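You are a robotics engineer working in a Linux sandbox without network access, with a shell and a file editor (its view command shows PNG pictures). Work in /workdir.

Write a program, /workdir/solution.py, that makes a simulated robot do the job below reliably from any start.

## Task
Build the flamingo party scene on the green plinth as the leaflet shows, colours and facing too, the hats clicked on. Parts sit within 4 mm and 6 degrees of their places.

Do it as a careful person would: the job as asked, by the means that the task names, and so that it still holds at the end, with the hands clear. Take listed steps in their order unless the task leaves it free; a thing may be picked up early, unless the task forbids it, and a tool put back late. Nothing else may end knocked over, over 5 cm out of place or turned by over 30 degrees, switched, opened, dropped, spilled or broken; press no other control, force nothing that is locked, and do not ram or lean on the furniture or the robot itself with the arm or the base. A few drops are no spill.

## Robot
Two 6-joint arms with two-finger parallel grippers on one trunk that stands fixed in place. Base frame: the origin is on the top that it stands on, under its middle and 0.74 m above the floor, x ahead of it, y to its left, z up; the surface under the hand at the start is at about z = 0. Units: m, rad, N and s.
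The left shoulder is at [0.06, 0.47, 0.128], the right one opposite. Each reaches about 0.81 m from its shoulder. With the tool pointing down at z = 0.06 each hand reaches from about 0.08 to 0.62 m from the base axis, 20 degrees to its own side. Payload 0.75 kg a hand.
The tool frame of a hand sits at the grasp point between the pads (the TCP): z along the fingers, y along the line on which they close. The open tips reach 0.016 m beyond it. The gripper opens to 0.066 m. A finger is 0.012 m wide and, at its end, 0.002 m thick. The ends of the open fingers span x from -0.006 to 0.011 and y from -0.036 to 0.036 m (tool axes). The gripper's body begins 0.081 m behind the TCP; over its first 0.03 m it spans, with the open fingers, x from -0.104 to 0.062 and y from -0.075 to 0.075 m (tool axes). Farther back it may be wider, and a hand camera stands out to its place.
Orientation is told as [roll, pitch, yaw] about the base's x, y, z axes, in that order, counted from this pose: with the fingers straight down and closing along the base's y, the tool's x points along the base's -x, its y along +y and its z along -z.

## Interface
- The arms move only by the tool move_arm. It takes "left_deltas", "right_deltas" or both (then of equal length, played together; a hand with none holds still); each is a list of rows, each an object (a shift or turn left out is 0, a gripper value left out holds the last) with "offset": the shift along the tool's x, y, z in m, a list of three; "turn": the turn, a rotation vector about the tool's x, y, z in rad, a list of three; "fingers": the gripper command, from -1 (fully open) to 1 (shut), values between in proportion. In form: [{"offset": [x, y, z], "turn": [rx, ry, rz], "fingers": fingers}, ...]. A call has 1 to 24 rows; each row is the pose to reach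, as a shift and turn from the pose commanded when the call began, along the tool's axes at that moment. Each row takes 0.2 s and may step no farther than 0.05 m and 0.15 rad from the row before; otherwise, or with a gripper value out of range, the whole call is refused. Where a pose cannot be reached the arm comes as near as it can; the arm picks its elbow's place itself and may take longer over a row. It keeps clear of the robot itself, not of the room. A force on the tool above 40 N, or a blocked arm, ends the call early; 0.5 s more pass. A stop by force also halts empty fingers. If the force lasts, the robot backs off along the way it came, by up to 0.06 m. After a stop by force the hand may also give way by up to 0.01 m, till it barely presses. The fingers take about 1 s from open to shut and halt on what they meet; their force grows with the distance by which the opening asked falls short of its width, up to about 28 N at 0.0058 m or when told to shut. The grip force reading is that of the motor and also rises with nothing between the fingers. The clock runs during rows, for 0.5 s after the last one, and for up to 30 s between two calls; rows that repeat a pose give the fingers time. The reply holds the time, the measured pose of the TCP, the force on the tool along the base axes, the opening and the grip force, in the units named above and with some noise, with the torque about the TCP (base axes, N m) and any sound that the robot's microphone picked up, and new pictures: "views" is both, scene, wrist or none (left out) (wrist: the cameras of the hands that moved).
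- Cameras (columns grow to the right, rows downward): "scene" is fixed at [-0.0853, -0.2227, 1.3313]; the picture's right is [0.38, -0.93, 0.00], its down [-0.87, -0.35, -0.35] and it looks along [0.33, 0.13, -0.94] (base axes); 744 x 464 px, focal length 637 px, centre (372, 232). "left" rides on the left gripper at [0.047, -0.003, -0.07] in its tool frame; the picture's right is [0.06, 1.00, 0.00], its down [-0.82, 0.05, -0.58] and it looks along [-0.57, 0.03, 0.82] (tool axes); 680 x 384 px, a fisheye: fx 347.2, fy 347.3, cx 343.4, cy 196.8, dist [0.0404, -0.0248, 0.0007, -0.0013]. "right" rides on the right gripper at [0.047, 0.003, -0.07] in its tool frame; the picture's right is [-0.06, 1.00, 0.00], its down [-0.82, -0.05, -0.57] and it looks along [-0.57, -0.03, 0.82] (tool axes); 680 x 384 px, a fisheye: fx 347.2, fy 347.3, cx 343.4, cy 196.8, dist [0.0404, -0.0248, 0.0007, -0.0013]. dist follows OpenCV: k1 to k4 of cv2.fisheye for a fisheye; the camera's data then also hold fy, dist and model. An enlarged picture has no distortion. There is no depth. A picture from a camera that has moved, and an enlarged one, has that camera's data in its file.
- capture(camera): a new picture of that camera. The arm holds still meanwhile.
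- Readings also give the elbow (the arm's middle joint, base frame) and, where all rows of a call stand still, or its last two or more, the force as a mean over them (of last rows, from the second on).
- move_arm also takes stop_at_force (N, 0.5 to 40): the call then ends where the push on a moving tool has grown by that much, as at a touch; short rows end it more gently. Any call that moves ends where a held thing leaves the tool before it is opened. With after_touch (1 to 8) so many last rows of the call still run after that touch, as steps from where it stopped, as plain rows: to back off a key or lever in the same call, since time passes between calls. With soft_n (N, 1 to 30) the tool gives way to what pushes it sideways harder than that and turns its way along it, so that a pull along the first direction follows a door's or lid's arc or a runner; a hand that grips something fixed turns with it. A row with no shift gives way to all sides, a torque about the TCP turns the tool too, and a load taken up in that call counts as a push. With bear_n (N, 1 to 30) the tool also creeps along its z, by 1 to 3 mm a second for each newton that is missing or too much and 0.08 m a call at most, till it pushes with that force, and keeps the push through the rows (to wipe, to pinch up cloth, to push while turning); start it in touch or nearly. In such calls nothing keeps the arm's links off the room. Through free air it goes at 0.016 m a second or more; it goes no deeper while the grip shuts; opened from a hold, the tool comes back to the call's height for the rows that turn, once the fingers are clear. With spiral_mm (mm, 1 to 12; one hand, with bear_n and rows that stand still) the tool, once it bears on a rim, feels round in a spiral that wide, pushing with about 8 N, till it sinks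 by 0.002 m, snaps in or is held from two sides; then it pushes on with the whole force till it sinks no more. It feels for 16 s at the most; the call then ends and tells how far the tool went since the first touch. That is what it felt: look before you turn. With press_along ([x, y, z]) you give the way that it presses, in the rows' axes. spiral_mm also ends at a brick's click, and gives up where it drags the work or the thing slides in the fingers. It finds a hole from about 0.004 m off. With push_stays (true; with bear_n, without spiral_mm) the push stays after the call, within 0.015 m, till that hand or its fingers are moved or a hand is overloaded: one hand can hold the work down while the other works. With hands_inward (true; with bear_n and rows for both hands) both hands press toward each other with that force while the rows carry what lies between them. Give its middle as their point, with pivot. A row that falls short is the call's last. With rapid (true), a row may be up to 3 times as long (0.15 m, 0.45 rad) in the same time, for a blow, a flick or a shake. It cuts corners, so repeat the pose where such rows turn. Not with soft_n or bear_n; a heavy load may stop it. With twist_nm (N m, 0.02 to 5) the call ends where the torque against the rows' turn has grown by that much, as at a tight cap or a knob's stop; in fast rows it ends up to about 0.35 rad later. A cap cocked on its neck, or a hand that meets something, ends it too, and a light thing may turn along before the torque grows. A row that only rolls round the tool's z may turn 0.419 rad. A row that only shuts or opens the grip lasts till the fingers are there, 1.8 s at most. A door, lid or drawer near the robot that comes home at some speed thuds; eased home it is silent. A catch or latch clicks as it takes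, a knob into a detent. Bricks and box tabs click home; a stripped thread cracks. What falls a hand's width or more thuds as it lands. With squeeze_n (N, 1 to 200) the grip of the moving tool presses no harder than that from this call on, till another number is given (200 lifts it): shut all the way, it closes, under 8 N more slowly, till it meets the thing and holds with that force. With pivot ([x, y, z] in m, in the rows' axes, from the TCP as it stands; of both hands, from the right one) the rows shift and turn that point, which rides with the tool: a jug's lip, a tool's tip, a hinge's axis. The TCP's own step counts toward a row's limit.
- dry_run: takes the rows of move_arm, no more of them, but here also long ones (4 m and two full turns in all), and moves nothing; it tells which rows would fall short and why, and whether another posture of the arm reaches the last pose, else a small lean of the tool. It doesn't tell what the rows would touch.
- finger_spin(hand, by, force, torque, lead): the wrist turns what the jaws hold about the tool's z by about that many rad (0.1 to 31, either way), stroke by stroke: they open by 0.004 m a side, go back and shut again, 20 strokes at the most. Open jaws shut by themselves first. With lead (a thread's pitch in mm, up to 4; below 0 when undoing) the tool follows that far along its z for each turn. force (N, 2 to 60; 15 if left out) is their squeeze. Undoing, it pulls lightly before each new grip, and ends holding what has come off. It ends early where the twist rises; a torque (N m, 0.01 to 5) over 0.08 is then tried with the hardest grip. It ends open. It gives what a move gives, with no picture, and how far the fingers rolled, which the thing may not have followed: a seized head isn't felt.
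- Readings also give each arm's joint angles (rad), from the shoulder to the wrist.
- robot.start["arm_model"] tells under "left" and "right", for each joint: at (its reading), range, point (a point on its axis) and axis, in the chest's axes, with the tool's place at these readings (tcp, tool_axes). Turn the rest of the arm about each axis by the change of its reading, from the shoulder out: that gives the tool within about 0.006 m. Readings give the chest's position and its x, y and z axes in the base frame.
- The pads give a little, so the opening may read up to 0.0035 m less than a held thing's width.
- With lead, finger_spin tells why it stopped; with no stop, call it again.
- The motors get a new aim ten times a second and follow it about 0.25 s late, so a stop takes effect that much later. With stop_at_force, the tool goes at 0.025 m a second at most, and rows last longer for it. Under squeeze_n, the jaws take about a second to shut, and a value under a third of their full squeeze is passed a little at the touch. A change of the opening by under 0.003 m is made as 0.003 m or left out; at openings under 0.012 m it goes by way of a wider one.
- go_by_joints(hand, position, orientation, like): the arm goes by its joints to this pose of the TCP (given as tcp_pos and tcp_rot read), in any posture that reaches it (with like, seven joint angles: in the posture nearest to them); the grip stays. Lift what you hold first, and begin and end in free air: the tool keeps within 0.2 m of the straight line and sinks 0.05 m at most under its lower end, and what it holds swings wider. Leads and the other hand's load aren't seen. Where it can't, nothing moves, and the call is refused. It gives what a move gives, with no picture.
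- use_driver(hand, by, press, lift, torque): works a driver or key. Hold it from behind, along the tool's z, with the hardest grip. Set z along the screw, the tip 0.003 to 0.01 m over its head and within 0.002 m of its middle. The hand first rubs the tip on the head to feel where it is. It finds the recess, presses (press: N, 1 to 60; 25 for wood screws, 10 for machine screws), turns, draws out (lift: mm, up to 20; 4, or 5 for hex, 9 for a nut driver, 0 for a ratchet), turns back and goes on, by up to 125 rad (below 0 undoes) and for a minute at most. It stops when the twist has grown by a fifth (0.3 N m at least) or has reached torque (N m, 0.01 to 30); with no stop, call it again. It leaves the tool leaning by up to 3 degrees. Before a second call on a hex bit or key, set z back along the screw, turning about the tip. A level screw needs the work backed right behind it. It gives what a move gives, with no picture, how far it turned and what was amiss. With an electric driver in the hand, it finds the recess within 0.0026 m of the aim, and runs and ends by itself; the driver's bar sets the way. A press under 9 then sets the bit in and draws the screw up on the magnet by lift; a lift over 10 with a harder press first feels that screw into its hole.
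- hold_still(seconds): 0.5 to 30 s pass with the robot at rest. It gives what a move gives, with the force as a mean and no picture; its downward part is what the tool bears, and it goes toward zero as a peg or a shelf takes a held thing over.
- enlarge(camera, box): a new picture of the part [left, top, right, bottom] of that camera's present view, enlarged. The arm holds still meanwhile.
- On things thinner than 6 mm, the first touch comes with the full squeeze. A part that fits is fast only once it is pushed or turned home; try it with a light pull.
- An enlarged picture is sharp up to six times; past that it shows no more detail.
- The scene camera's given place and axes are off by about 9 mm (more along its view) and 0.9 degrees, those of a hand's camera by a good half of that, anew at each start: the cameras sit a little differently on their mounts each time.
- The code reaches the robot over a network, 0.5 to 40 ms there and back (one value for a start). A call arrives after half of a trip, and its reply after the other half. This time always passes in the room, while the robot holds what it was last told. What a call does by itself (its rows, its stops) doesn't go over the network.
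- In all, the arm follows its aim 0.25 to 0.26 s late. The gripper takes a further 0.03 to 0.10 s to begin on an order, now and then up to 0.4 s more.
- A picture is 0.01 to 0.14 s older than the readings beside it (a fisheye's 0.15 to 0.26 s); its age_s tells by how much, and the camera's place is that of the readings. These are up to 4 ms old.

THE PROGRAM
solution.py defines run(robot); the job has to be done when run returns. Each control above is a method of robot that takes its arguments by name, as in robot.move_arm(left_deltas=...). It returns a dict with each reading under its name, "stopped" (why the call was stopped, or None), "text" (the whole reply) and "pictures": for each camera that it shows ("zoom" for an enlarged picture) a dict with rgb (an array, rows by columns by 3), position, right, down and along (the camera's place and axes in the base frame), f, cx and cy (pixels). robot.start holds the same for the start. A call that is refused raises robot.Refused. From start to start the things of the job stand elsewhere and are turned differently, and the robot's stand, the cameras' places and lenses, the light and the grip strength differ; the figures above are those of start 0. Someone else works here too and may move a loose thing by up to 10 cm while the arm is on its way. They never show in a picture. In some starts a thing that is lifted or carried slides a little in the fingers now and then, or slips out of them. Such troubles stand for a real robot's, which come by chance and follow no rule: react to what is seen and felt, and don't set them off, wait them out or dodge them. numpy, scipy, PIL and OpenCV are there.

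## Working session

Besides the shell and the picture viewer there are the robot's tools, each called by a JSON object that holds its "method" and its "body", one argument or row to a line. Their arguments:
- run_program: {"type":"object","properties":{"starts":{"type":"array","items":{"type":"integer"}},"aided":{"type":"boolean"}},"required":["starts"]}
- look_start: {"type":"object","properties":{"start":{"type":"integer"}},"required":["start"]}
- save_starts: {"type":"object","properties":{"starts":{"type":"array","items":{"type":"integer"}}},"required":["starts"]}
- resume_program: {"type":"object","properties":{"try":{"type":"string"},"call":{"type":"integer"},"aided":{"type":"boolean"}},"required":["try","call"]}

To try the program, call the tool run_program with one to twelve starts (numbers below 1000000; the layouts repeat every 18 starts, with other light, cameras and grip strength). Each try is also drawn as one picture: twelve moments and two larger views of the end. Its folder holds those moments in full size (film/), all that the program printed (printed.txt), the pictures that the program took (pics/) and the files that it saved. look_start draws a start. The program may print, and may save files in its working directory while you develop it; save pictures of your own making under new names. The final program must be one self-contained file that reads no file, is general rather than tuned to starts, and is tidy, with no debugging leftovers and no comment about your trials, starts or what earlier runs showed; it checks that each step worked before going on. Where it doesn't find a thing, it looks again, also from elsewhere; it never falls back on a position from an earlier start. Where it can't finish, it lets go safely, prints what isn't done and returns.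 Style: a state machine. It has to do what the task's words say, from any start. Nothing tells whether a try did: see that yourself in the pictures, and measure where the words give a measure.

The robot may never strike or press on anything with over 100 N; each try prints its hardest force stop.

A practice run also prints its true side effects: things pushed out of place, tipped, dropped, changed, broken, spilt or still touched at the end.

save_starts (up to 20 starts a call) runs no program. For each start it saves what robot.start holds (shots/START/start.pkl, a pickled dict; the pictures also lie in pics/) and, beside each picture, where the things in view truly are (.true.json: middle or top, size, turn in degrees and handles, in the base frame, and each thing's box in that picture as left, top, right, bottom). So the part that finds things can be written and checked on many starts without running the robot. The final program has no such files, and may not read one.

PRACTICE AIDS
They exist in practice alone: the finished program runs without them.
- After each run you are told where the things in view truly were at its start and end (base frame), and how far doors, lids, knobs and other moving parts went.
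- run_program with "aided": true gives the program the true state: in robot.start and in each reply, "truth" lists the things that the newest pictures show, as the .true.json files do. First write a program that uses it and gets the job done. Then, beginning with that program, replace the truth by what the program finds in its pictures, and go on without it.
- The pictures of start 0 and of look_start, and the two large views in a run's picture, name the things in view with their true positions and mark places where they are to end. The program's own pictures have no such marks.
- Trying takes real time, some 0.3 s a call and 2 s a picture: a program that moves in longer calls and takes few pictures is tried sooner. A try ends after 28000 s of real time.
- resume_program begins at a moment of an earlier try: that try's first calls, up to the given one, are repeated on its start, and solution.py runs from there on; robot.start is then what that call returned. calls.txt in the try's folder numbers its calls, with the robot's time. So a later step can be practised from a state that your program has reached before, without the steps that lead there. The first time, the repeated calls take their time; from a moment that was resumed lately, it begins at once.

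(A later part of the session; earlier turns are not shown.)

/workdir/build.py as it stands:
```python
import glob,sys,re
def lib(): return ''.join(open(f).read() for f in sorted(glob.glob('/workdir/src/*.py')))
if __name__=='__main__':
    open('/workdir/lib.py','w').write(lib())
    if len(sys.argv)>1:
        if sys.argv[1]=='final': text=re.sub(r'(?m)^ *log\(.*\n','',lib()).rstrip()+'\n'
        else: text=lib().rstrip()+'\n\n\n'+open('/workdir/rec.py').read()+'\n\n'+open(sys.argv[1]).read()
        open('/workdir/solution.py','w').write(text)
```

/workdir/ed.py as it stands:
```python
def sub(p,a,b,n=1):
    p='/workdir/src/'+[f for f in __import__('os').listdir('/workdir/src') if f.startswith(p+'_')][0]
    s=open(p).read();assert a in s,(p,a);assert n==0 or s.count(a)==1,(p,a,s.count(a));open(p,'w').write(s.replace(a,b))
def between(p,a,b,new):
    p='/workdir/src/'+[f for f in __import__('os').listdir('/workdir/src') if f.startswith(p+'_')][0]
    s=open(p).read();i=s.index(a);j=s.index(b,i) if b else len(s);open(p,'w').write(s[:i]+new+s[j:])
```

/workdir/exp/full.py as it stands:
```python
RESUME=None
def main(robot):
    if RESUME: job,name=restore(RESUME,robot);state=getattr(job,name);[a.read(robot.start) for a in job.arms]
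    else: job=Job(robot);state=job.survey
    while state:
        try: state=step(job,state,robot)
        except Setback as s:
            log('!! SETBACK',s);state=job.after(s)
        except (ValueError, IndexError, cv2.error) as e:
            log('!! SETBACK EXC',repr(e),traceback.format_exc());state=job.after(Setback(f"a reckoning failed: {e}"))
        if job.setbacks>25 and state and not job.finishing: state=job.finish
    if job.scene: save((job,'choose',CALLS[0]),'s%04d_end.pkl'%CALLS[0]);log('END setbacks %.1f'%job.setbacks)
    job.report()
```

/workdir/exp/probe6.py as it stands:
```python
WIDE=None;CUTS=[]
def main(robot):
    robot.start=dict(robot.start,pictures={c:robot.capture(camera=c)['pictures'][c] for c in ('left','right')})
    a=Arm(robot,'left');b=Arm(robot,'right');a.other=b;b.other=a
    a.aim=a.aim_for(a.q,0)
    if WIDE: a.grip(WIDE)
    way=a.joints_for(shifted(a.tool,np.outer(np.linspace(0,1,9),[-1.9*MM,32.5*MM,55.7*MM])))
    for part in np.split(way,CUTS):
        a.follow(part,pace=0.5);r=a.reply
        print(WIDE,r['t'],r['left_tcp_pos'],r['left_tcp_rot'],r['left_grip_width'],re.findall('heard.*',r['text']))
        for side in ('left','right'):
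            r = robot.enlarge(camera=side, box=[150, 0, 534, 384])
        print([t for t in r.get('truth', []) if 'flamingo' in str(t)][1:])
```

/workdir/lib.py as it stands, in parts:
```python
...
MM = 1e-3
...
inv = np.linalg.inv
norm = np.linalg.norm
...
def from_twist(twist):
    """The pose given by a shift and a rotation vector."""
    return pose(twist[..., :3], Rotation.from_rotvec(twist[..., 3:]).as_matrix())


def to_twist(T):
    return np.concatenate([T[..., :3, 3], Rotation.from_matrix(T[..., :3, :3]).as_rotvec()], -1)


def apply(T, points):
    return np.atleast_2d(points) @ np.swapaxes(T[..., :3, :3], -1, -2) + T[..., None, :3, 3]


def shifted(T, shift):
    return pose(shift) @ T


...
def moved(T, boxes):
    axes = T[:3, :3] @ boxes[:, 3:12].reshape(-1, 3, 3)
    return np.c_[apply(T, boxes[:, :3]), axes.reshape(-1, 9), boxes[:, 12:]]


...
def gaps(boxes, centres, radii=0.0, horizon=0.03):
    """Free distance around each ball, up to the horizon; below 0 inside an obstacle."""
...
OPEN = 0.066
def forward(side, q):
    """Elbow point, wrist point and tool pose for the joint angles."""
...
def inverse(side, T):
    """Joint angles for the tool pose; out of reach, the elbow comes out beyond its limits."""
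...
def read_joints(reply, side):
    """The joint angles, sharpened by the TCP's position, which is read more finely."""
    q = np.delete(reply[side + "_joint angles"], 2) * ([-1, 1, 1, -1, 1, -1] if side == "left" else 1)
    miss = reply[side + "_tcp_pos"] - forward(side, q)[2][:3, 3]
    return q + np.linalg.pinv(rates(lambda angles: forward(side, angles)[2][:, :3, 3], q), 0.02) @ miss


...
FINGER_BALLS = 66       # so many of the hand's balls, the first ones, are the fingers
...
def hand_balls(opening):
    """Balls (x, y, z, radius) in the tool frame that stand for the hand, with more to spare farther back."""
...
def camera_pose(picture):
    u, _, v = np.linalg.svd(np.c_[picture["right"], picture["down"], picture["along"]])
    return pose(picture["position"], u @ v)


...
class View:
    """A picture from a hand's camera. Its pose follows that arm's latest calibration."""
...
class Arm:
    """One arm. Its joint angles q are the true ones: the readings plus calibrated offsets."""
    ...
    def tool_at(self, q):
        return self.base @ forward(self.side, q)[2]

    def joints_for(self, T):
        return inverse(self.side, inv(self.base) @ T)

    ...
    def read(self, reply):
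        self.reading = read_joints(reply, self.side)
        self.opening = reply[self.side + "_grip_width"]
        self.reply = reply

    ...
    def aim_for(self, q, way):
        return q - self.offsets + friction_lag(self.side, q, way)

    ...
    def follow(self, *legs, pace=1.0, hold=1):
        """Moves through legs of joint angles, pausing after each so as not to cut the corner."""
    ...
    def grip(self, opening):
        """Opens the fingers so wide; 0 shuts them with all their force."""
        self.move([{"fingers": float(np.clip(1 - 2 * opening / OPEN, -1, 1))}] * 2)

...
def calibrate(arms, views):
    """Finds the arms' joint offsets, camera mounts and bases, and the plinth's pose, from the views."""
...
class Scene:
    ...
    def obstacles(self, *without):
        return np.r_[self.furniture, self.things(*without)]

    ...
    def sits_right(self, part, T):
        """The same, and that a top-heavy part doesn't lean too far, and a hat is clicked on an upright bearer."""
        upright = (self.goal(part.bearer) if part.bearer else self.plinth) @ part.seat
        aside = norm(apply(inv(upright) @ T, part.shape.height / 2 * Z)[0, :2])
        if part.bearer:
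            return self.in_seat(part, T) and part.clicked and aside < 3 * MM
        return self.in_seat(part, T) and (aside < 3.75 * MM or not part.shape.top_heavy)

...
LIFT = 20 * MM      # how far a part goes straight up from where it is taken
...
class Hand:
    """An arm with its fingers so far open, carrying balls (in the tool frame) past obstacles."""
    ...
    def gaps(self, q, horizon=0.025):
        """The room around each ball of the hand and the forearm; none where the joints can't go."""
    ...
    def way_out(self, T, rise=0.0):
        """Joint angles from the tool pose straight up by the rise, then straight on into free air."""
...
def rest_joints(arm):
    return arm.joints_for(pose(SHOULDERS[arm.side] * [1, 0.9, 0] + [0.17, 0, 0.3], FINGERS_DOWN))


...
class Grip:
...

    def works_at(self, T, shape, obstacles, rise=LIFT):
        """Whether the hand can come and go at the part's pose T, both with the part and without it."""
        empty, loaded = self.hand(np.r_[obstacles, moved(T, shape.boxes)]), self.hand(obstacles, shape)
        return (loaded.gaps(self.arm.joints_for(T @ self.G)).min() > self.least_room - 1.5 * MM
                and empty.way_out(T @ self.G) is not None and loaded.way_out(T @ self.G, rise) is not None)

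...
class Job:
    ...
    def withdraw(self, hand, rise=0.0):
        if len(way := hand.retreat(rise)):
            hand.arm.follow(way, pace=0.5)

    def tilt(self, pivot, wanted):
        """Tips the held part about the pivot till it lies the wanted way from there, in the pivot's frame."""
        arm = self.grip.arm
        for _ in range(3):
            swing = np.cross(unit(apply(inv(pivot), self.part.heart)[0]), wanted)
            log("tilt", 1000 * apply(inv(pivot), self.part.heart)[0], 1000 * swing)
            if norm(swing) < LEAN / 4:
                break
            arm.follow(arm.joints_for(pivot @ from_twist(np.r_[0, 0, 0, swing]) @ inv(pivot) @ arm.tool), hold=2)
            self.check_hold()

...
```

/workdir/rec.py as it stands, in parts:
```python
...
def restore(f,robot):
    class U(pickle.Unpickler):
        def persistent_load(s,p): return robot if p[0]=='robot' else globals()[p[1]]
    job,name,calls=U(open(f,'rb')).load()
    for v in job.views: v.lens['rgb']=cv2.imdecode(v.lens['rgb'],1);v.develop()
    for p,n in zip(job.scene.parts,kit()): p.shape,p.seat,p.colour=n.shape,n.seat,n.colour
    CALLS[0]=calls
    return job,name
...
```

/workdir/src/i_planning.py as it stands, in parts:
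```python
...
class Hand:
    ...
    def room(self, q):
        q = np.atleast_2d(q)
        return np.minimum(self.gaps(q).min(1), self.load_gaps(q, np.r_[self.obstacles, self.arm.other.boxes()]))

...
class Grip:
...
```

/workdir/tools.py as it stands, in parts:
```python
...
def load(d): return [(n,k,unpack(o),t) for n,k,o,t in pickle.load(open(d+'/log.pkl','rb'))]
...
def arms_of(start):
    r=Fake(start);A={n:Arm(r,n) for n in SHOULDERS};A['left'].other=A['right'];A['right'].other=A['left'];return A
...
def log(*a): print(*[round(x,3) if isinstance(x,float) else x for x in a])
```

```bash
cd /workdir && sed -i 's/^WIDE=None;CUTS=.*/WIDE=None;CUTS=[4,6];DX=-3.2/; s/\[-1.9\*MM,/[DX*MM,/' exp/probe6.py && python3 build.py exp/probe6.py
```

```text
(no output)
```

{"method": "resume_program", "body": {
  "try": "049_start139",
  "call": 469,
  "aided": true
}}

```text
start 139: the program ran to its end; ended at 828 s after 11 calls; force stops 0; side effects: none; picture: runs/056_start139/film.png
truly, at the start (base frame, m): flamingo figure middle [0.377, 0.23, 0.067], turned -90.0 degrees; flamingo figure middle [0.377, 0.15, 0.061], turned -90.0 degrees; balloon bunch middle [0.327, 0.23, 0.03], turned -90.0 degrees; balloon bunch middle [0.327, 0.15, 0.03], turned -90.0 degrees; balloon bunch middle [0.277, 0.19, 0.03], turned -90.0 degrees; backdrop middle [0.427, 0.19, 0.091], turned -90.0 degrees; tall balloon middle [0.377, -0.346, 0.065], turned -90.0 degrees; tall balloon middle [0.418, -0.224, 0.065], turned -90.0 degrees; short balloon middle [0.332, -0.305, 0.045], turned -90.0 degrees; short balloon middle [0.313, -0.289, 0.029], turned -162.0 degrees; tall balloon middle [0.416, -0.304, 0.065], turned -90.0 degrees; tall balloon middle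 [0.378, -0.264, 0.065], turned -90.0 degrees; short balloon middle [0.45, -0.174, 0.011], turned -111.0 degrees; short balloon middle [0.428, -0.121, 0.013], turned 28.0 degrees; toy present middle [0.243, -0.452, 0.014], turned 163.0 degrees; toy present middle [0.176, -0.073, 0.02], turned 19.0 degrees
truly, at the end (base frame, m): flamingo figure middle [0.377, 0.23, 0.067], turned -90.0 degrees; flamingo figure middle [0.275, -0.079, 0.065], turned 90.0 degrees; balloon bunch middle [0.216, 0.018, 0.034], turned -91.0 degrees; balloon bunch middle [0.244, -0.044, 0.034], turned -90.0 degrees; balloon bunch middle [0.216, -0.107, 0.034], turned -91.0 degrees; backdrop middle [0.427, 0.19, 0.091], turned -90.0 degrees; tall balloon middle [0.375, -0.347, 0.065], turned -90.0 degrees; tall balloon middle [0.419, -0.222, 0.065], turned -90.0 degrees; short balloon middle [0.262, 0.037, 0.049], turned -46.0 degrees; short balloon middle [0.237, 0.064, 0.049], turned -51.0 degrees; tall balloon middle [0.415, -0.303, 0.065], turned -90.0 degrees; tall balloon middle [0.379, -0.263, 0.065], turned -90.0 degrees; short balloon middle [0.26, -0.127, 0.049], turned 79.0 degrees; short balloon middle [0.237, -0.153, 0.049], turned 88.0 degrees; toy present middle [0.216, -0.028, 0.026], turned -90.0 degrees; toy present middle [0.216, -0.062, 0.026], turned 2.0 degrees
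None 826.0 [0.2773, -0.043, 0.1047] [0.035, 0.557, 1.63] 0.011 []
[{'name': 'flamingo figure', 'centre': [0.275, -0.079, 0.065], 'size': [0.051, 0.004, 0.106], 'yaw': 90.0, 'tilt': 1, 'foot_top_z': [0.012, 0.118]}]
None 827.1 [0.2776, -0.0353, 0.1181] [0.038, 0.557, 1.632] 0.011 []
[{'name': 'flamingo figure', 'centre': [0.275, -0.079, 0.065], 'size': [0.051, 0.004, 0.106], 'yaw': 90.0, 'tilt': 1, 'foot_top_z': [0.012, 0.118]}]
None 828.5 [0.2747, -0.0227, 0.1389] [0.04, 0.559, 1.63] 0.011 []
[{'name': 'flamingo figure', 'centre': [0.275, -0.079, 0.065], 'size': [0.051, 0.004, 0.106], 'yaw': 90.0, 'tilt': 1, 'foot_top_z': [0.012, 0.118]}]
```

```bash
cd /workdir && cat > exp/probe6.py <<'E'
WIDE=0.011;SEED=1;N=40
def main(robot):
    robot.start=dict(robot.start,pictures={c:robot.capture(camera=c)['pictures'][c] for c in ('left','right')})
    a=Arm(robot,'left');b=Arm(robot,'right');a.other=b;b.other=a
    a.aim=a.aim_for(a.q,0);T0=a.tool;rng=np.random.default_rng(SEED);out=[]
    for k in range(N):
        if k or WIDE>0.012: a.grip(WIDE)
        dx=rng.uniform(-5,3);e=rng.normal(0,1.5)
        way=a.joints_for(shifted(a.tool,np.outer(np.linspace(0,1,9),[dx*MM,(32.5+e)*MM,55.7*MM])))
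        a.follow(way,pace=0.5);heard=re.findall('heard.*',a.reply['text'])
        r = robot.enlarge(camera='right', box=[150, 0, 534, 384])
        f=[t for t in r.get('truth', []) if 'flamingo' in str(t) and t['size'][2]<0.11 or 'flamingo' in str(t) and t['centre'][0]<0.35]
        out.append((round(dx,1),[round(1000*c) for c in f[0]['centre']] if f else None,heard or ''))
        if not f or abs(f[0]['centre'][2]-0.065)>0.002: break
        a.grip(0.024)
        a.follow(a.joints_for(shifted(T0,np.outer(np.linspace(1,0,9),[-1.9*MM,32.5*MM,55.7*MM])+rng.normal(0,0.7*MM)*X)),pace=0.5,hold=2)
        a.grip(0);a.follow(a.q)
    print(out)
E
python3 build.py exp/probe6.py
```

```text
(no output)
```

{"method": "resume_program", "body": {
  "try": "049_start139",
  "call": 469,
  "aided": true
}}

```text
start 139: the program ran to its end; ended at 1210 s after 281 calls; force stops 0; side effects: fs orange bird is still touched; picture: runs/057_start139/film.png
truly, at the start (base frame, m): flamingo figure middle [0.377, 0.23, 0.067], turned -90.0 degrees; flamingo figure middle [0.377, 0.15, 0.061], turned -90.0 degrees; balloon bunch middle [0.327, 0.23, 0.03], turned -90.0 degrees; balloon bunch middle [0.327, 0.15, 0.03], turned -90.0 degrees; balloon bunch middle [0.277, 0.19, 0.03], turned -90.0 degrees; backdrop middle [0.427, 0.19, 0.091], turned -90.0 degrees; tall balloon middle [0.377, -0.346, 0.065], turned -90.0 degrees; tall balloon middle [0.418, -0.224, 0.065], turned -90.0 degrees; short balloon middle [0.332, -0.305, 0.045], turned -90.0 degrees; short balloon middle [0.313, -0.289, 0.029], turned -162.0 degrees; tall balloon middle [0.416, -0.304, 0.065], turned -90.0 degrees; tall balloon middle [0.378, -0.264, 0.065], turned -90.0 degrees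; short balloon middle [0.45, -0.174, 0.011], turned -111.0 degrees; short balloon middle [0.428, -0.121, 0.013], turned 28.0 degrees; toy present middle [0.243, -0.452, 0.014], turned 163.0 degrees; toy present middle [0.176, -0.073, 0.02], turned 19.0 degrees
truly, at the end (base frame, m): flamingo figure middle [0.377, 0.23, 0.067], turned -90.0 degrees; flamingo figure middle [0.274, -0.08, 0.065], turned 90.0 degrees; balloon bunch middle [0.216, 0.017, 0.034], turned -91.0 degrees; balloon bunch middle [0.244, -0.045, 0.034], turned -90.0 degrees; balloon bunch middle [0.216, -0.108, 0.034], turned -91.0 degrees; backdrop middle [0.427, 0.19, 0.091], turned -90.0 degrees; tall balloon middle [0.375, -0.347, 0.064], turned -89.0 degrees; tall balloon middle [0.419, -0.223, 0.064], turned -89.0 degrees; short balloon middle [0.262, 0.036, 0.049], turned -45.0 degrees; short balloon middle [0.237, 0.063, 0.049], turned -50.0 degrees; tall balloon middle [0.415, -0.303, 0.064], turned -89.0 degrees; tall balloon middle [0.379, -0.263, 0.064], turned -89.0 degrees; short balloon middle [0.26, -0.128, 0.049], turned 79.0 degrees; short balloon middle [0.237, -0.154, 0.049], turned 88.0 degrees; toy present middle [0.216, -0.029, 0.026], turned -90.0 degrees; toy present middle [0.216, -0.063, 0.026], turned 2.0 degrees
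[(-0.9, [274, -78, 65], ''), (2.6, [272, -79, 65], ''), (1.6, [276, -79, 65], ''), (-4.8, [272, -79, 65], ''), (-2.4, [274, -79, 65], ''), (-1.4, [272, -79, 65], ''), (-3.4, [275, -79, 65], ''), (-2.8, [272, -79, 65], ''), (2.7, [274, -79, 65], ''), (-2.8, [273, -79, 65], ''), (-4.1, [272, -79, 65], ''), (-0.1, [275, -79, 65], ''), (-0.8, [274, -79, 65], ''), (0.1, [274, -79, 65], ''), (-2.9, [272, -79, 65], ''), (-0.9, [276, -79, 65], ''), (1.6, [275, -80, 65], ''), (-3.5, [274, -79, 65], ''), (-4.3, [273, -80, 65], ''), (2.0, [274, -79, 65], ''), (-4.9, [275, -80, 65], ''), (1.7, [275, -80, 65], ''), (0.1, [273, -80, 65], ''), (-3.8, [275, -80, 65], ''), (-1.6, [276, -80, 65], ''), (0.4, [275, -80, 65], ''), (2.1, [274, -80, 65], ''), (1.1, [273, -80, 65], ''), (-4.5, [272, -80, 65], ''), (-2.0, [272, -80, 65], ''), (-3.6, [274, -79, 65], ''), (-2.9, [274, -80, 65], ''), (0.1, [274, -80, 65], ''), (0.2, [275, -80, 65], ''), (0.1, [274, -80, 65], ''), (-0.7, [274, -80, 65], ''), (-3.1, [272, -80, 65], ''), (-2.9, [273, -80, 65], ''), (-4.0, [276, -80, 65], ''), (0.3, [273, -80, 65], '')]
```

{"method": "save_starts", "body": {
  "starts": [139]
}}

```text
shots/139: start.pkl, pics/000_scene.true.json, pics/000_right.true.json, pics/000_left.true.json
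```

```bash
cd /workdir && cat tools.py | head -30; ls runs/049_start139/pics | head -8
```

```text
import sys,pickle,glob,json,time,os; sys.path.insert(0,'/workdir')
import build; open('/workdir/lib.py','w').write(build.lib()); exec(compile(build.lib(),'/workdir/lib.py','exec'))
os.path.exists('/workdir/viz/a.png') and os.remove('/workdir/viz/a.png')
np.set_printoptions(precision=2,suppress=True,linewidth=200)
def unpack(o):
    o=dict(o)
    if 'pictures' in o: o['pictures']={c:{**p,'rgb':cv2.imdecode(p['rgb'],1) if p['rgb'].ndim<3 else p['rgb']} for c,p in o['pictures'].items()}
    return o
def load(d): return [(n,k,unpack(o),t) for n,k,o,t in pickle.load(open(d+'/log.pkl','rb'))]
class Fake:
    Refused=KeyError
    def __init__(s,start): s.start=start
def arms_of(start):
    r=Fake(start);A={n:Arm(r,n) for n in SHOULDERS};A['left'].other=A['right'];A['right'].other=A['left'];return A
def tile(ims,cols,w=None,f='viz/a.png'):
    ims=[np.clip(i,0,255).astype('u1') for i in ims]
    if w: ims=[cv2.resize(i,(w,int(i.shape[0]*w/i.shape[1])),interpolation=cv2.INTER_AREA if w<i.shape[1] else cv2.INTER_CUBIC) for i in ims]
    H=max(i.shape[0] for i in ims);W=max(i.shape[1] for i in ims)
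    ims=[np.pad(i,((0,H-i.shape[0]),(0,W-i.shape[1]),(0,0))) for i in ims]
    while len(ims)%cols: ims.append(ims[0]*0)
    cv2.imwrite('/workdir/'+f,np.vstack([np.hstack(ims[i:i+cols]) for i in range(0,len(ims),cols)])[:,:,::-1])
def sdir(i): return '/workdir/runs/%s_start%d'%('012' if i<3 else '013' if i<15 else '014',i)
def survey(i):
    L=load(sdir(i));A=arms_of(L[0][2]);V=[];truth={}
    for n,k,o,t in L:
        for a in A.values(): a.read(o) if 'left_tcp_pos' in o else 0
        if t=='view':
            for c,p in o['pictures'].items(): V.append(View(A[c],p))
        for th in o.get('truth',[]): truth[(th['name'],tuple(np.round(th['centre'],2)))]=th
    return A,V,list(truth.values())
000_left.json
000_left.png
000_right.json
000_right.png
000_scene.json
000_scene.png
007_right.json
007_right.png
```

```bash
cd /workdir && export OMP_NUM_THREADS=1 OPENBLAS_NUM_THREADS=1 && cat > mk139.py <<'E'
from tools import *
d='/workdir/runs/049_start139/pics/'
start=pickle.load(open('shots/139/start.pkl','rb'))
A=arms_of(start)
def view(name,side):
    p=json.load(open(d+name+'.json'));p['rgb']=cv2.imread(d+name+'.png')[:,:,::-1];a=A[side]
    a.reading=inverse(side,camera_pose(p)@inv(a.given_mount));a.other.reading=rest_joints(a.other)-a.other.offsets
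    return View(a,p)
names=[os.path.basename(f)[:-4] for f in sorted(glob.glob(d+'0*t.png'))][2:34]
V=[view(n,n.split('_')[1]) for n in names]
P=calibrate([A['left'],A['right']],V);a=A['left']
print('OFF=',a.offsets.round(5).tolist());print('BASE=',to_twist(a.base).round(5).tolist())
open('cal139.txt','w').write('OFF=%r;BASE=%r\n'%(a.offsets.round(6).tolist(),to_twist(a.base).round(6).tolist()))
q=np.array([-1.091,0.494,1.454,-0.382,0.73,-2.48]);a.reading=q
T=a.tool;end=a.joints_for(shifted(T,-0.064*T[:3,2]))-a.offsets
print(forward('left',q)[2][:3,3]*1000,forward('left',end)[2][:3,3]*1000,end.round(3).tolist())
E
python3 mk139.py
```

```text
OFF= [-0.01574, 0.0049, -0.00348, 0.05669, -0.00412, 0.00084]
BASE= [-3e-05, -0.00217, 0.00019, 0.00063, 4e-05, -6e-05]
[277.42 -55.38  83.7 ] [275.04 -23.12 138.87] [-1.06, 0.338, 1.513, -0.369, 0.831, -2.484]
```

```bash
cd /workdir && (cat cal139.txt; cat <<'E'
WIDE=None;CUTS=[]
def main(robot):
    robot.start=dict(robot.start)
    class R:
        start=dict(robot.start,pictures={c:dict(rgb=np.full((384,680,3),128,'u1'),position=[0,0,0],right=[1,0,0],down=[0,1,0],along=[0,0,1]) for c in ('left','right')})
    a=Arm(R,'left');b=Arm(R,'right');a.other=b;b.other=a;a.robot=b.robot=robot
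    a.offsets=np.array(OFF);a.base=from_twist(np.array(BASE))
    q=read_joints({'left_joint angles':np.array([1.091,0.496,0,1.454,0.387,0.728,2.48]),'left_tcp_pos':np.array([0.2769,-0.0557,0.0834])},'left')
    a.aim=a.aim_for(q+a.offsets,0)
    if WIDE: a.grip(WIDE)
    T=a.tool;way=a.joints_for(shifted(T,np.outer(np.arange(9)*0.008,-T[:3,2])))
    for part in np.split(way,CUTS):
        a.follow(part,pace=0.5);r=a.reply
        print(WIDE,r['t'],r['left_tcp_pos'],r['left_tcp_rot'],r['left_grip_width'],re.findall('heard.*',r['text']))
        for side in ('left','right'):
            r = robot.enlarge(camera=side, box=[150, 0, 534, 384])
        print([t for t in r.get('truth', []) if 'flamingo' in str(t)][1:])
E
) > exp/probe6.py && python3 build.py exp/probe6.py && grep -n "def camera_pose" -A6 src/*.py && grep -n "def white_balance" -A10 src/*.py
```

```text
src/c_camera.py:3:def camera_pose(picture):
src/c_camera.py-4-    u, _, v = np.linalg.svd(np.c_[picture["right"], picture["down"], picture["along"]])
src/c_camera.py-5-    return pose(picture["position"], u @ v)
src/c_camera.py-6-
src/c_camera.py-7-
src/c_camera.py-8-def to_pixels(lens, points):
src/c_camera.py-9-    """Pixels of points given in the camera's own frame."""
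src/c_camera.py:70:def white_balance(pictures):
src/c_camera.py-71-    """Gains for red, green and blue that turn the bright, nearly grey things in the pictures grey."""
src/c_camera.py-72-    rgb = np.reshape([picture[::4, ::4] for picture in pictures], (-1, 3)).astype("f4")
src/c_camera.py-73-    brightest = rgb.max(1)
src/c_camera.py-74-    rgb = rgb[(brightest > np.percentile(brightest, 70)) & (rgb.min(1) > 0.74 * brightest) & (brightest < 254)]
src/c_camera.py-75-    return np.array([205, 204, 200]) / np.median(rgb, 0) if len(rgb) > 500 else np.ones(3)
src/c_camera.py-76-
src/c_camera.py-77-
src/c_camera.py-78-class View:
src/c_camera.py-79-    """A picture from a hand's camera. Its pose follows that arm's latest calibration."""
src/c_camera.py-80-
```

{"method": "resume_program", "body": {
  "try": "049_start139",
  "call": 469,
  "aided": true
}}

```text
start 139: the program ran to its end; ended at 827 s after 3 calls; force stops 0; side effects: none; picture: runs/059_start139/film.png
truly, at the start (base frame, m): flamingo figure middle [0.377, 0.23, 0.067], turned -90.0 degrees; flamingo figure middle [0.377, 0.15, 0.061], turned -90.0 degrees; balloon bunch middle [0.327, 0.23, 0.03], turned -90.0 degrees; balloon bunch middle [0.327, 0.15, 0.03], turned -90.0 degrees; balloon bunch middle [0.277, 0.19, 0.03], turned -90.0 degrees; backdrop middle [0.427, 0.19, 0.091], turned -90.0 degrees; tall balloon middle [0.377, -0.346, 0.065], turned -90.0 degrees; tall balloon middle [0.418, -0.224, 0.065], turned -90.0 degrees; short balloon middle [0.332, -0.305, 0.045], turned -90.0 degrees; short balloon middle [0.313, -0.289, 0.029], turned -162.0 degrees; tall balloon middle [0.416, -0.304, 0.065], turned -90.0 degrees; tall balloon middle [0.378, -0.264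, 0.065], turned -90.0 degrees; short balloon middle [0.45, -0.174, 0.011], turned -111.0 degrees; short balloon middle [0.428, -0.121, 0.013], turned 28.0 degrees; toy present middle [0.243, -0.452, 0.014], turned 163.0 degrees; toy present middle [0.176, -0.073, 0.02], turned 19.0 degrees
truly, at the end (base frame, m): flamingo figure middle [0.377, 0.23, 0.067], turned -90.0 degrees; flamingo figure middle [0.275, -0.079, 0.065], turned 90.0 degrees; balloon bunch middle [0.216, 0.018, 0.034], turned -91.0 degrees; balloon bunch middle [0.244, -0.044, 0.034], turned -90.0 degrees; balloon bunch middle [0.216, -0.107, 0.034], turned -91.0 degrees; backdrop middle [0.427, 0.19, 0.091], turned -90.0 degrees; tall balloon middle [0.375, -0.347, 0.065], turned -90.0 degrees; tall balloon middle [0.419, -0.222, 0.065], turned -90.0 degrees; short balloon middle [0.262, 0.037, 0.049], turned -46.0 degrees; short balloon middle [0.237, 0.064, 0.049], turned -51.0 degrees; tall balloon middle [0.415, -0.303, 0.065], turned -90.0 degrees; tall balloon middle [0.379, -0.263, 0.065], turned -90.0 degrees; short balloon middle [0.26, -0.127, 0.049], turned 79.0 degrees; short balloon middle [0.237, -0.153, 0.049], turned 88.0 degrees; toy present middle [0.216, -0.028, 0.026], turned -90.0 degrees; toy present middle [0.216, -0.062, 0.026], turned 2.0 degrees
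None 827.0 [0.2752, -0.0229, 0.1398] [0.03, 0.557, 1.618] 0.011 []
[{'name': 'flamingo figure', 'centre': [0.275, -0.079, 0.065], 'size': [0.051, 0.004, 0.106], 'yaw': 90.0, 'tilt': 2, 'foot_top_z': [0.012, 0.118]}]
```

```bash
cd /workdir && cp bak/solution_035_final.py solution.py
cat runs/049_start139/printed.txt
```

```text
Not done: the orange flamingo is not in its place (there is no way to take hold of the orange flamingo).
Not done: the pink flamingo is not in its place (the pink flamingo did not find its way in).
Not done: the yellow hat is not in its place (its turn did not come).
Not done: the teal hat is not in its place (its turn did not come).
```

```bash
cd /workdir && export OMP_NUM_THREADS=1 OPENBLAS_NUM_THREADS=1 && cat > lean3.py <<'E'
from tools import *
import re
P=[]
for f in sorted(glob.glob('runs/0[3-9]*_start*/dev.txt')):
    if int(f[5:8])<int(sys.argv[1]): continue
    first=set()
    for l in open(f):
        m=re.match(r'inspect (\w+) tall balloon ([\d.]+) \[(.*)\]',l)
        if m and float(m[2])>0.5:
            T=from_twist(np.array(m[3].split(),float)/1000);p=1000*apply(T,0.0565*Z)[0,:2]
            P.append((*p,m[1] not in first,int(f.split('start')[1].split('/')[0].split('_')[0]),int(f[5:8])));first.add(m[1])
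P=np.array(P);print(len(P),np.unique(P[:,4]))
r=norm(P[:,:2],axis=1);mi=np.abs(P[:,:2]).min(1);ma=np.abs(P[:,:2]).max(1)
F=P[:,2]>0
for lo in np.arange(0,3.2,0.4):
    k=(mi>=lo)&(mi<lo+0.4)
    if k.any(): print('minor %.1f n=%d first=%d major %.2f +- %.2f r %.2f max %.2f'%(lo,k.sum(),(k&F).sum(),ma[k].mean(),ma[k].std(),r[k].mean(),r[k].max()))
im=np.full((600,600,3),255,'u1');c=lambda p:tuple(int(300+60*v) for v in p)
cv2.circle(im,(300,300),240,(0,0,255));cv2.circle(im,(300,300),225,(0,160,0))
for p in P: cv2.circle(im,c(p[:2]),3,(0,0,0) if p[2] else (255,0,0),-1)
cv2.imwrite('viz/a.png',im)
E
python3 lean3.py 30
```

```text
103 [36. 41. 47. 48.]
minor 0.0 n=38 first=33 major 2.72 +- 0.32 r 2.73 max 3.30
minor 0.4 n=23 first=20 major 2.71 +- 0.33 r 2.77 max 3.40
minor 0.8 n=15 first=12 major 2.81 +- 0.33 r 2.98 max 3.47
minor 1.2 n=12 first=8 major 2.87 +- 0.33 r 3.18 max 3.44
minor 1.6 n=5 first=3 major 2.92 +- 0.50 r 3.47 max 4.06
minor 2.0 n=5 first=4 major 2.57 +- 0.22 r 3.46 max 3.72
minor 2.4 n=4 first=4 major 2.72 +- 0.23 r 3.69 max 3.94
minor 2.8 n=1 first=1 major 3.42 +- 0.00 r 4.44 max 4.44
```

View /workdir/viz/a.png

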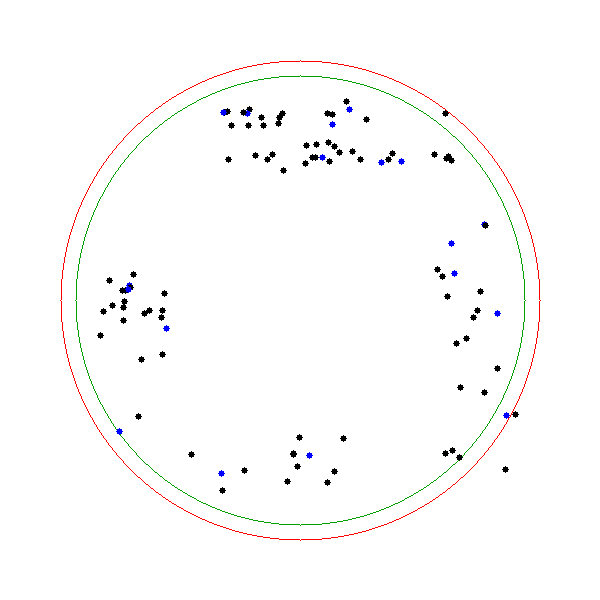

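```bash
cd /workdir && export OMP_NUM_THREADS=1 OPENBLAS_NUM_THREADS=1 && python3 - <<'E'
from ed import *
sub('h','aside < 3.75 * MM','aside < 3.6 * MM')
sub('i','''    def works_at(self, T, shape, obstacles, rise=LIFT):''','''    def opened_wide(self, obstacles):
        """The hand with its fingers opened wider than for grasping, if they can leave well clear of everything."""
        for more in (14 * MM, 7 * MM):
            hand = Hand(self.arm, obstacles, min(self.opening + more, OPEN))
            way = hand.way_out(self.arm.tool)
            if way is not None and hand.gaps(way)[:, :FINGER_BALLS].min() > 4.5 * MM:
                return hand
        return self.hand(obstacles)

    def works_at(self, T, shape, obstacles, rise=LIFT):''')
sub('k','''        arm = self.grip.arm
        arm.follow(arm.q)
        arm.grip(self.grip.opening)
        self.holding = False
        self.withdraw(self.grip.hand(self.scene.obstacles()))
''','''        """Opens the fingers and withdraws them. A part that tips against one could be dragged along."""
        arm = self.grip.arm
        arm.follow(arm.q)
        hand = self.grip.opened_wide(self.scene.obstacles())
        log("let go", 1000 * self.grip.opening, 1000 * hand.opening)
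        arm.grip(hand.opening)
        self.holding = False
        self.withdraw(hand)
''')
E
cat > wide.py <<'E'
from tools import *
import collections
exec(open('rec.py').read())
out=collections.defaultdict(list);T=[]
for f in sorted(glob.glob('runs/048_start*/s*_release.pkl')):
    job,name=restore(f,None);t=time.process_time();g=job.grip
    h=g.opened_wide(job.scene.obstacles());T.append(time.process_time()-t)
    out[str(job.part)].append(round(1000*(h.opening-g.opening)))
for k,v in out.items(): print('%-22s'%k,v)
print(max(T),np.mean(T))
E
python3 wide.py
```

```text
teal present           [0, 14, 0, 14, 14, 0, 0, 0, 0, 14, 14, 14]
blue present           [0, 14, 14, 0, 14, 0, 0, 0, 14, 0, 0, 0]
pink bunch             [0, 7, 7, 0, 0, 0, 0, 0, 7, 7, 0, 0]
yellow bunch           [0, 0, 14, 14, 14, 0, 0, 0, 0, 14, 0, 0]
purple bunch           [0, 14, 0, 0, 0, 14, 0, 0, 0, 14, 0, 0]
pink short balloon     [14, 14, 14, 14, 14, 14, 14, 14, 14, 14, 14, 14]
yellow short balloon   [14, 14, 14, 14, 14, 14, 14, 14, 14, 14, 14, 0]
orange short balloon   [7, 7, 7, 14, 14, 0, 14, 7, 14, 7, 7, 14]
purple short balloon   [7, 14, 0, 0, 14, 14, 14, 14, 14, 14, 0, 14]
orange flamingo        [14, 14, 14, 14, 14, 14, 14, 14, 14, 14, 14, 14]
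pink flamingo          [14, 0, 14, 14, 0, 14, 14, 14, 14, 14, 0, 14]
yellow hat             [14, 14, 14, 14, 14, 0, 14, 14, 14, 14, 14, 14, 14]
teal hat               [0, 0, 0, 0, 14, 0, 0, 0, 0, 0, 14, 14]
purple tall balloon    [14, 14, 0, 14, 14, 14, 14, 14, 14, 14, 14, 14]
yellow tall balloon    [14, 7, 14, 7, 14, 14, 0, 14, 14, 14, 0, 14, 14]
orange tall balloon    [14, 14, 14, 14, 14, 14, 14, 14, 14, 14, 14, 14]
pink tall balloon      [14, 14, 14, 14, 14, 14, 14, 14, 14, 14, 14, 14]
pale backdrop          [14, 0, 14, 14, 14, 14, 14, 14, 14, 14, 14, 14]
0.05034519100000012 0.025576496522935817
```

```bash
cd /workdir && export OMP_NUM_THREADS=1 OPENBLAS_NUM_THREADS=1 && cat > wide2.py <<'E'
from tools import *
exec(open('rec.py').read())
for f in sorted(glob.glob('runs/048_start*/s*_release.pkl')):
    job,name=restore(f,None);g=job.grip;p=job.part;S=job.scene
    if p.shape.kind not in('flamingo','hat','backdrop') or g.opened_wide(S.obstacles()).opening>g.opening: continue
    row=[]
    for more in (0,4,7,10,14):
        h=Hand(g.arm,S.obstacles(),g.opening+more*MM);w=h.way_out(g.arm.tool)
        if w is None: row.append(None);continue
        r=h.gaps(w)[:,:FINGER_BALLS];i,j=np.unravel_index(r.argmin(),r.shape)
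        c=apply(g.arm.tool_at(w[i]),hand_balls(round(h.opening,3))[j,:3])
        near=min(S.parts,key=lambda o:gaps(moved(o.T,o.shape.boxes),c).min() if o.T is not None else 9)
        row.append('%.1f %s'%(1000*r.min(),''.join(x[:3] for x in str(near).split())))
    print(f[14:17],p,row)
E
python3 wide2.py
```

```text
127 teal hat ['2.3 orafla', '2.8 orafla', '3.6 orafla', '4.4 pinfla', '2.5 pinfla']
128 pink flamingo ['2.5 pinfla', '3.2 pinshobal', '3.5 pinshobal', '3.8 pinshobal', '4.4 pinshobal']
128 teal hat ['2.6 orafla', '3.1 orafla', '3.9 orafla', '4.9 orafla', '3.4 pinfla']
128 pale backdrop ['2.9 palbac', '3.5 palbac', '2.3 palbac', '1.1 palbac', '-0.4 palbac']
129 teal hat ['1.6 orafla', '2.6 orafla', '3.4 orafla', '4.4 orafla', '4.4 yelshobal']
130 teal hat [None, None, None, None, None]
131 pink flamingo ['2.3 pinshobal', '2.7 pinshobal', '2.9 pinshobal', '3.2 pinshobal', '3.8 pinshobal']
131 yellow hat ['-1.6 palbac', '-3.4 palbac', '-4.7 palbac', '-6.0 palbac', '-7.7 palbac']
132 teal hat ['2.4 teahat', '3.7 orafla', '4.5 pinfla', '3.1 pinfla', '1.3 pinfla']
133 teal hat ['1.1 orafla', '2.1 orafla', '3.3 orafla', '4.3 pinfla', '2.6 pinfla']
134 teal hat ['0.3 orafla', '1.2 orafla', '2.4 orafla', '3.8 orafla', '3.5 pinfla']
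135 teal hat [None, None, None, None, None]
136 teal hat ['1.3 teahat', '2.0 pinfla', '0.6 pinfla', '-0.6 pinfla', '-1.9 pinfla']
137 pink flamingo ['2.9 pinshobal', '2.9 pinshobal', '3.0 pinshobal', '3.1 pinshobal', '3.5 pinshobal']
```

```bash
cd /workdir && export OMP_NUM_THREADS=1 OPENBLAS_NUM_THREADS=1 && python3 - <<'E'
from ed import *
s=open('src/i_planning.py').read()
a=s.index('    def opened_wide(');b=s.index('    def works_at(')
s=s[:a]+'''    def opened_wide(self, obstacles):
        """The hand with its fingers opened so far that they leave the part with the most room."""
        def merit(hand):
            way = hand.way_out(self.arm.tool)
            return -np.inf if way is None else hand.gaps(way)[:, :FINGER_BALLS].min() - hand.opening / 50

        openings = np.minimum(self.opening + np.array([0, 5, 10, 15]) * MM, OPEN)
        return max((Hand(self.arm, obstacles, opening) for opening in openings), key=merit)

'''+s[b:]
open('src/i_planning.py','w').write(s)
E
python3 wide.py && python3 lint.py; mkdir -p bak/036 && cp src/*.py bak/036/ && python3 build.py exp/full.py
diff <(cat bak/035/*.py) <(cat src/*.py)
```

```text
teal present           [0, 5, 0, 10, 10, 5, 10, 0, 5, 10, 10, 15]
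blue present           [5, 5, 15, 10, 10, 5, 0, 10, 10, 0, 10, 15]
pink bunch             [5, 5, 5, 5, 5, 5, 5, 5, 5, 5, 5, 5]
yellow bunch           [5, 5, 5, 5, 10, 5, 5, 5, 5, 10, 0, 5]
purple bunch           [5, 5, 5, 5, 5, 10, 0, 5, 5, 15, 0, 5]
pink short balloon     [15, 15, 15, 15, 15, 15, 15, 5, 15, 15, 15, 15]
yellow short balloon   [15, 15, 15, 15, 15, 15, 10, 15, 15, 15, 15, 15]
orange short balloon   [10, 5, 5, 15, 15, 10, 10, 5, 15, 5, 10, 15]
purple short balloon   [10, 10, 5, 5, 15, 10, 15, 15, 10, 15, 0, 15]
orange flamingo        [15, 15, 15, 15, 15, 15, 15, 15, 15, 15, 15, 15]
pink flamingo          [15, 15, 15, 15, 15, 15, 15, 15, 15, 15, 15, 15]
yellow hat             [15, 15, 15, 15, 15, 0, 15, 15, 15, 15, 15, 15, 15]
teal hat               [10, 10, 10, 0, 15, 5, 10, 10, 0, 5, 15, 15]
purple tall balloon    [15, 15, 5, 15, 15, 15, 15, 10, 15, 15, 15, 15]
yellow tall balloon    [15, 10, 15, 5, 15, 15, 5, 10, 15, 15, 5, 15, 15]
orange tall balloon    [15, 15, 15, 15, 15, 15, 15, 15, 15, 15, 15, 15]
pink tall balloon      [15, 15, 15, 15, 15, 15, 15, 15, 15, 15, 15, 15]
pale backdrop          [10, 5, 10, 10, 15, 10, 10, 15, 10, 15, 15, 15]
0.10566045899999921 0.07546194405963304
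unused globals ['run']
unused attrs []
unknown attrs ['Refused', 'cache', 'capture', 'enlarge', 'start', 'x']
long lines []
1306c1306
<         return self.in_seat(part, T) and (aside < 3.75 * MM or not part.shape.top_heavy)
---
>         return self.in_seat(part, T) and (aside < 3.6 * MM or not part.shape.top_heavy)
1649a1650,1658
>     def opened_wide(self, obstacles):
>         """The hand with its fingers opened so far that they leave the part with the most room."""
>         def merit(hand):
>             way = hand.way_out(self.arm.tool)
>             return -np.inf if way is None else hand.gaps(way)[:, :FINGER_BALLS].min() - hand.opening / 50
> 
>         openings = np.minimum(self.opening + np.array([0, 5, 10, 15]) * MM, OPEN)
>         return max((Hand(self.arm, obstacles, opening) for opening in openings), key=merit)
> 
2000a2010
>         """Opens the fingers and withdraws them. A part that tips against one could be dragged along."""
2003c2013,2015
<         arm.grip(self.grip.opening)
---
>         hand = self.grip.opened_wide(self.scene.obstacles())
>         log("let go", 1000 * self.grip.opening, 1000 * hand.opening)
>         arm.grip(hand.opening)
2005c2017
<         self.withdraw(self.grip.hand(self.scene.obstacles()))
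---
>         self.withdraw(hand)
```

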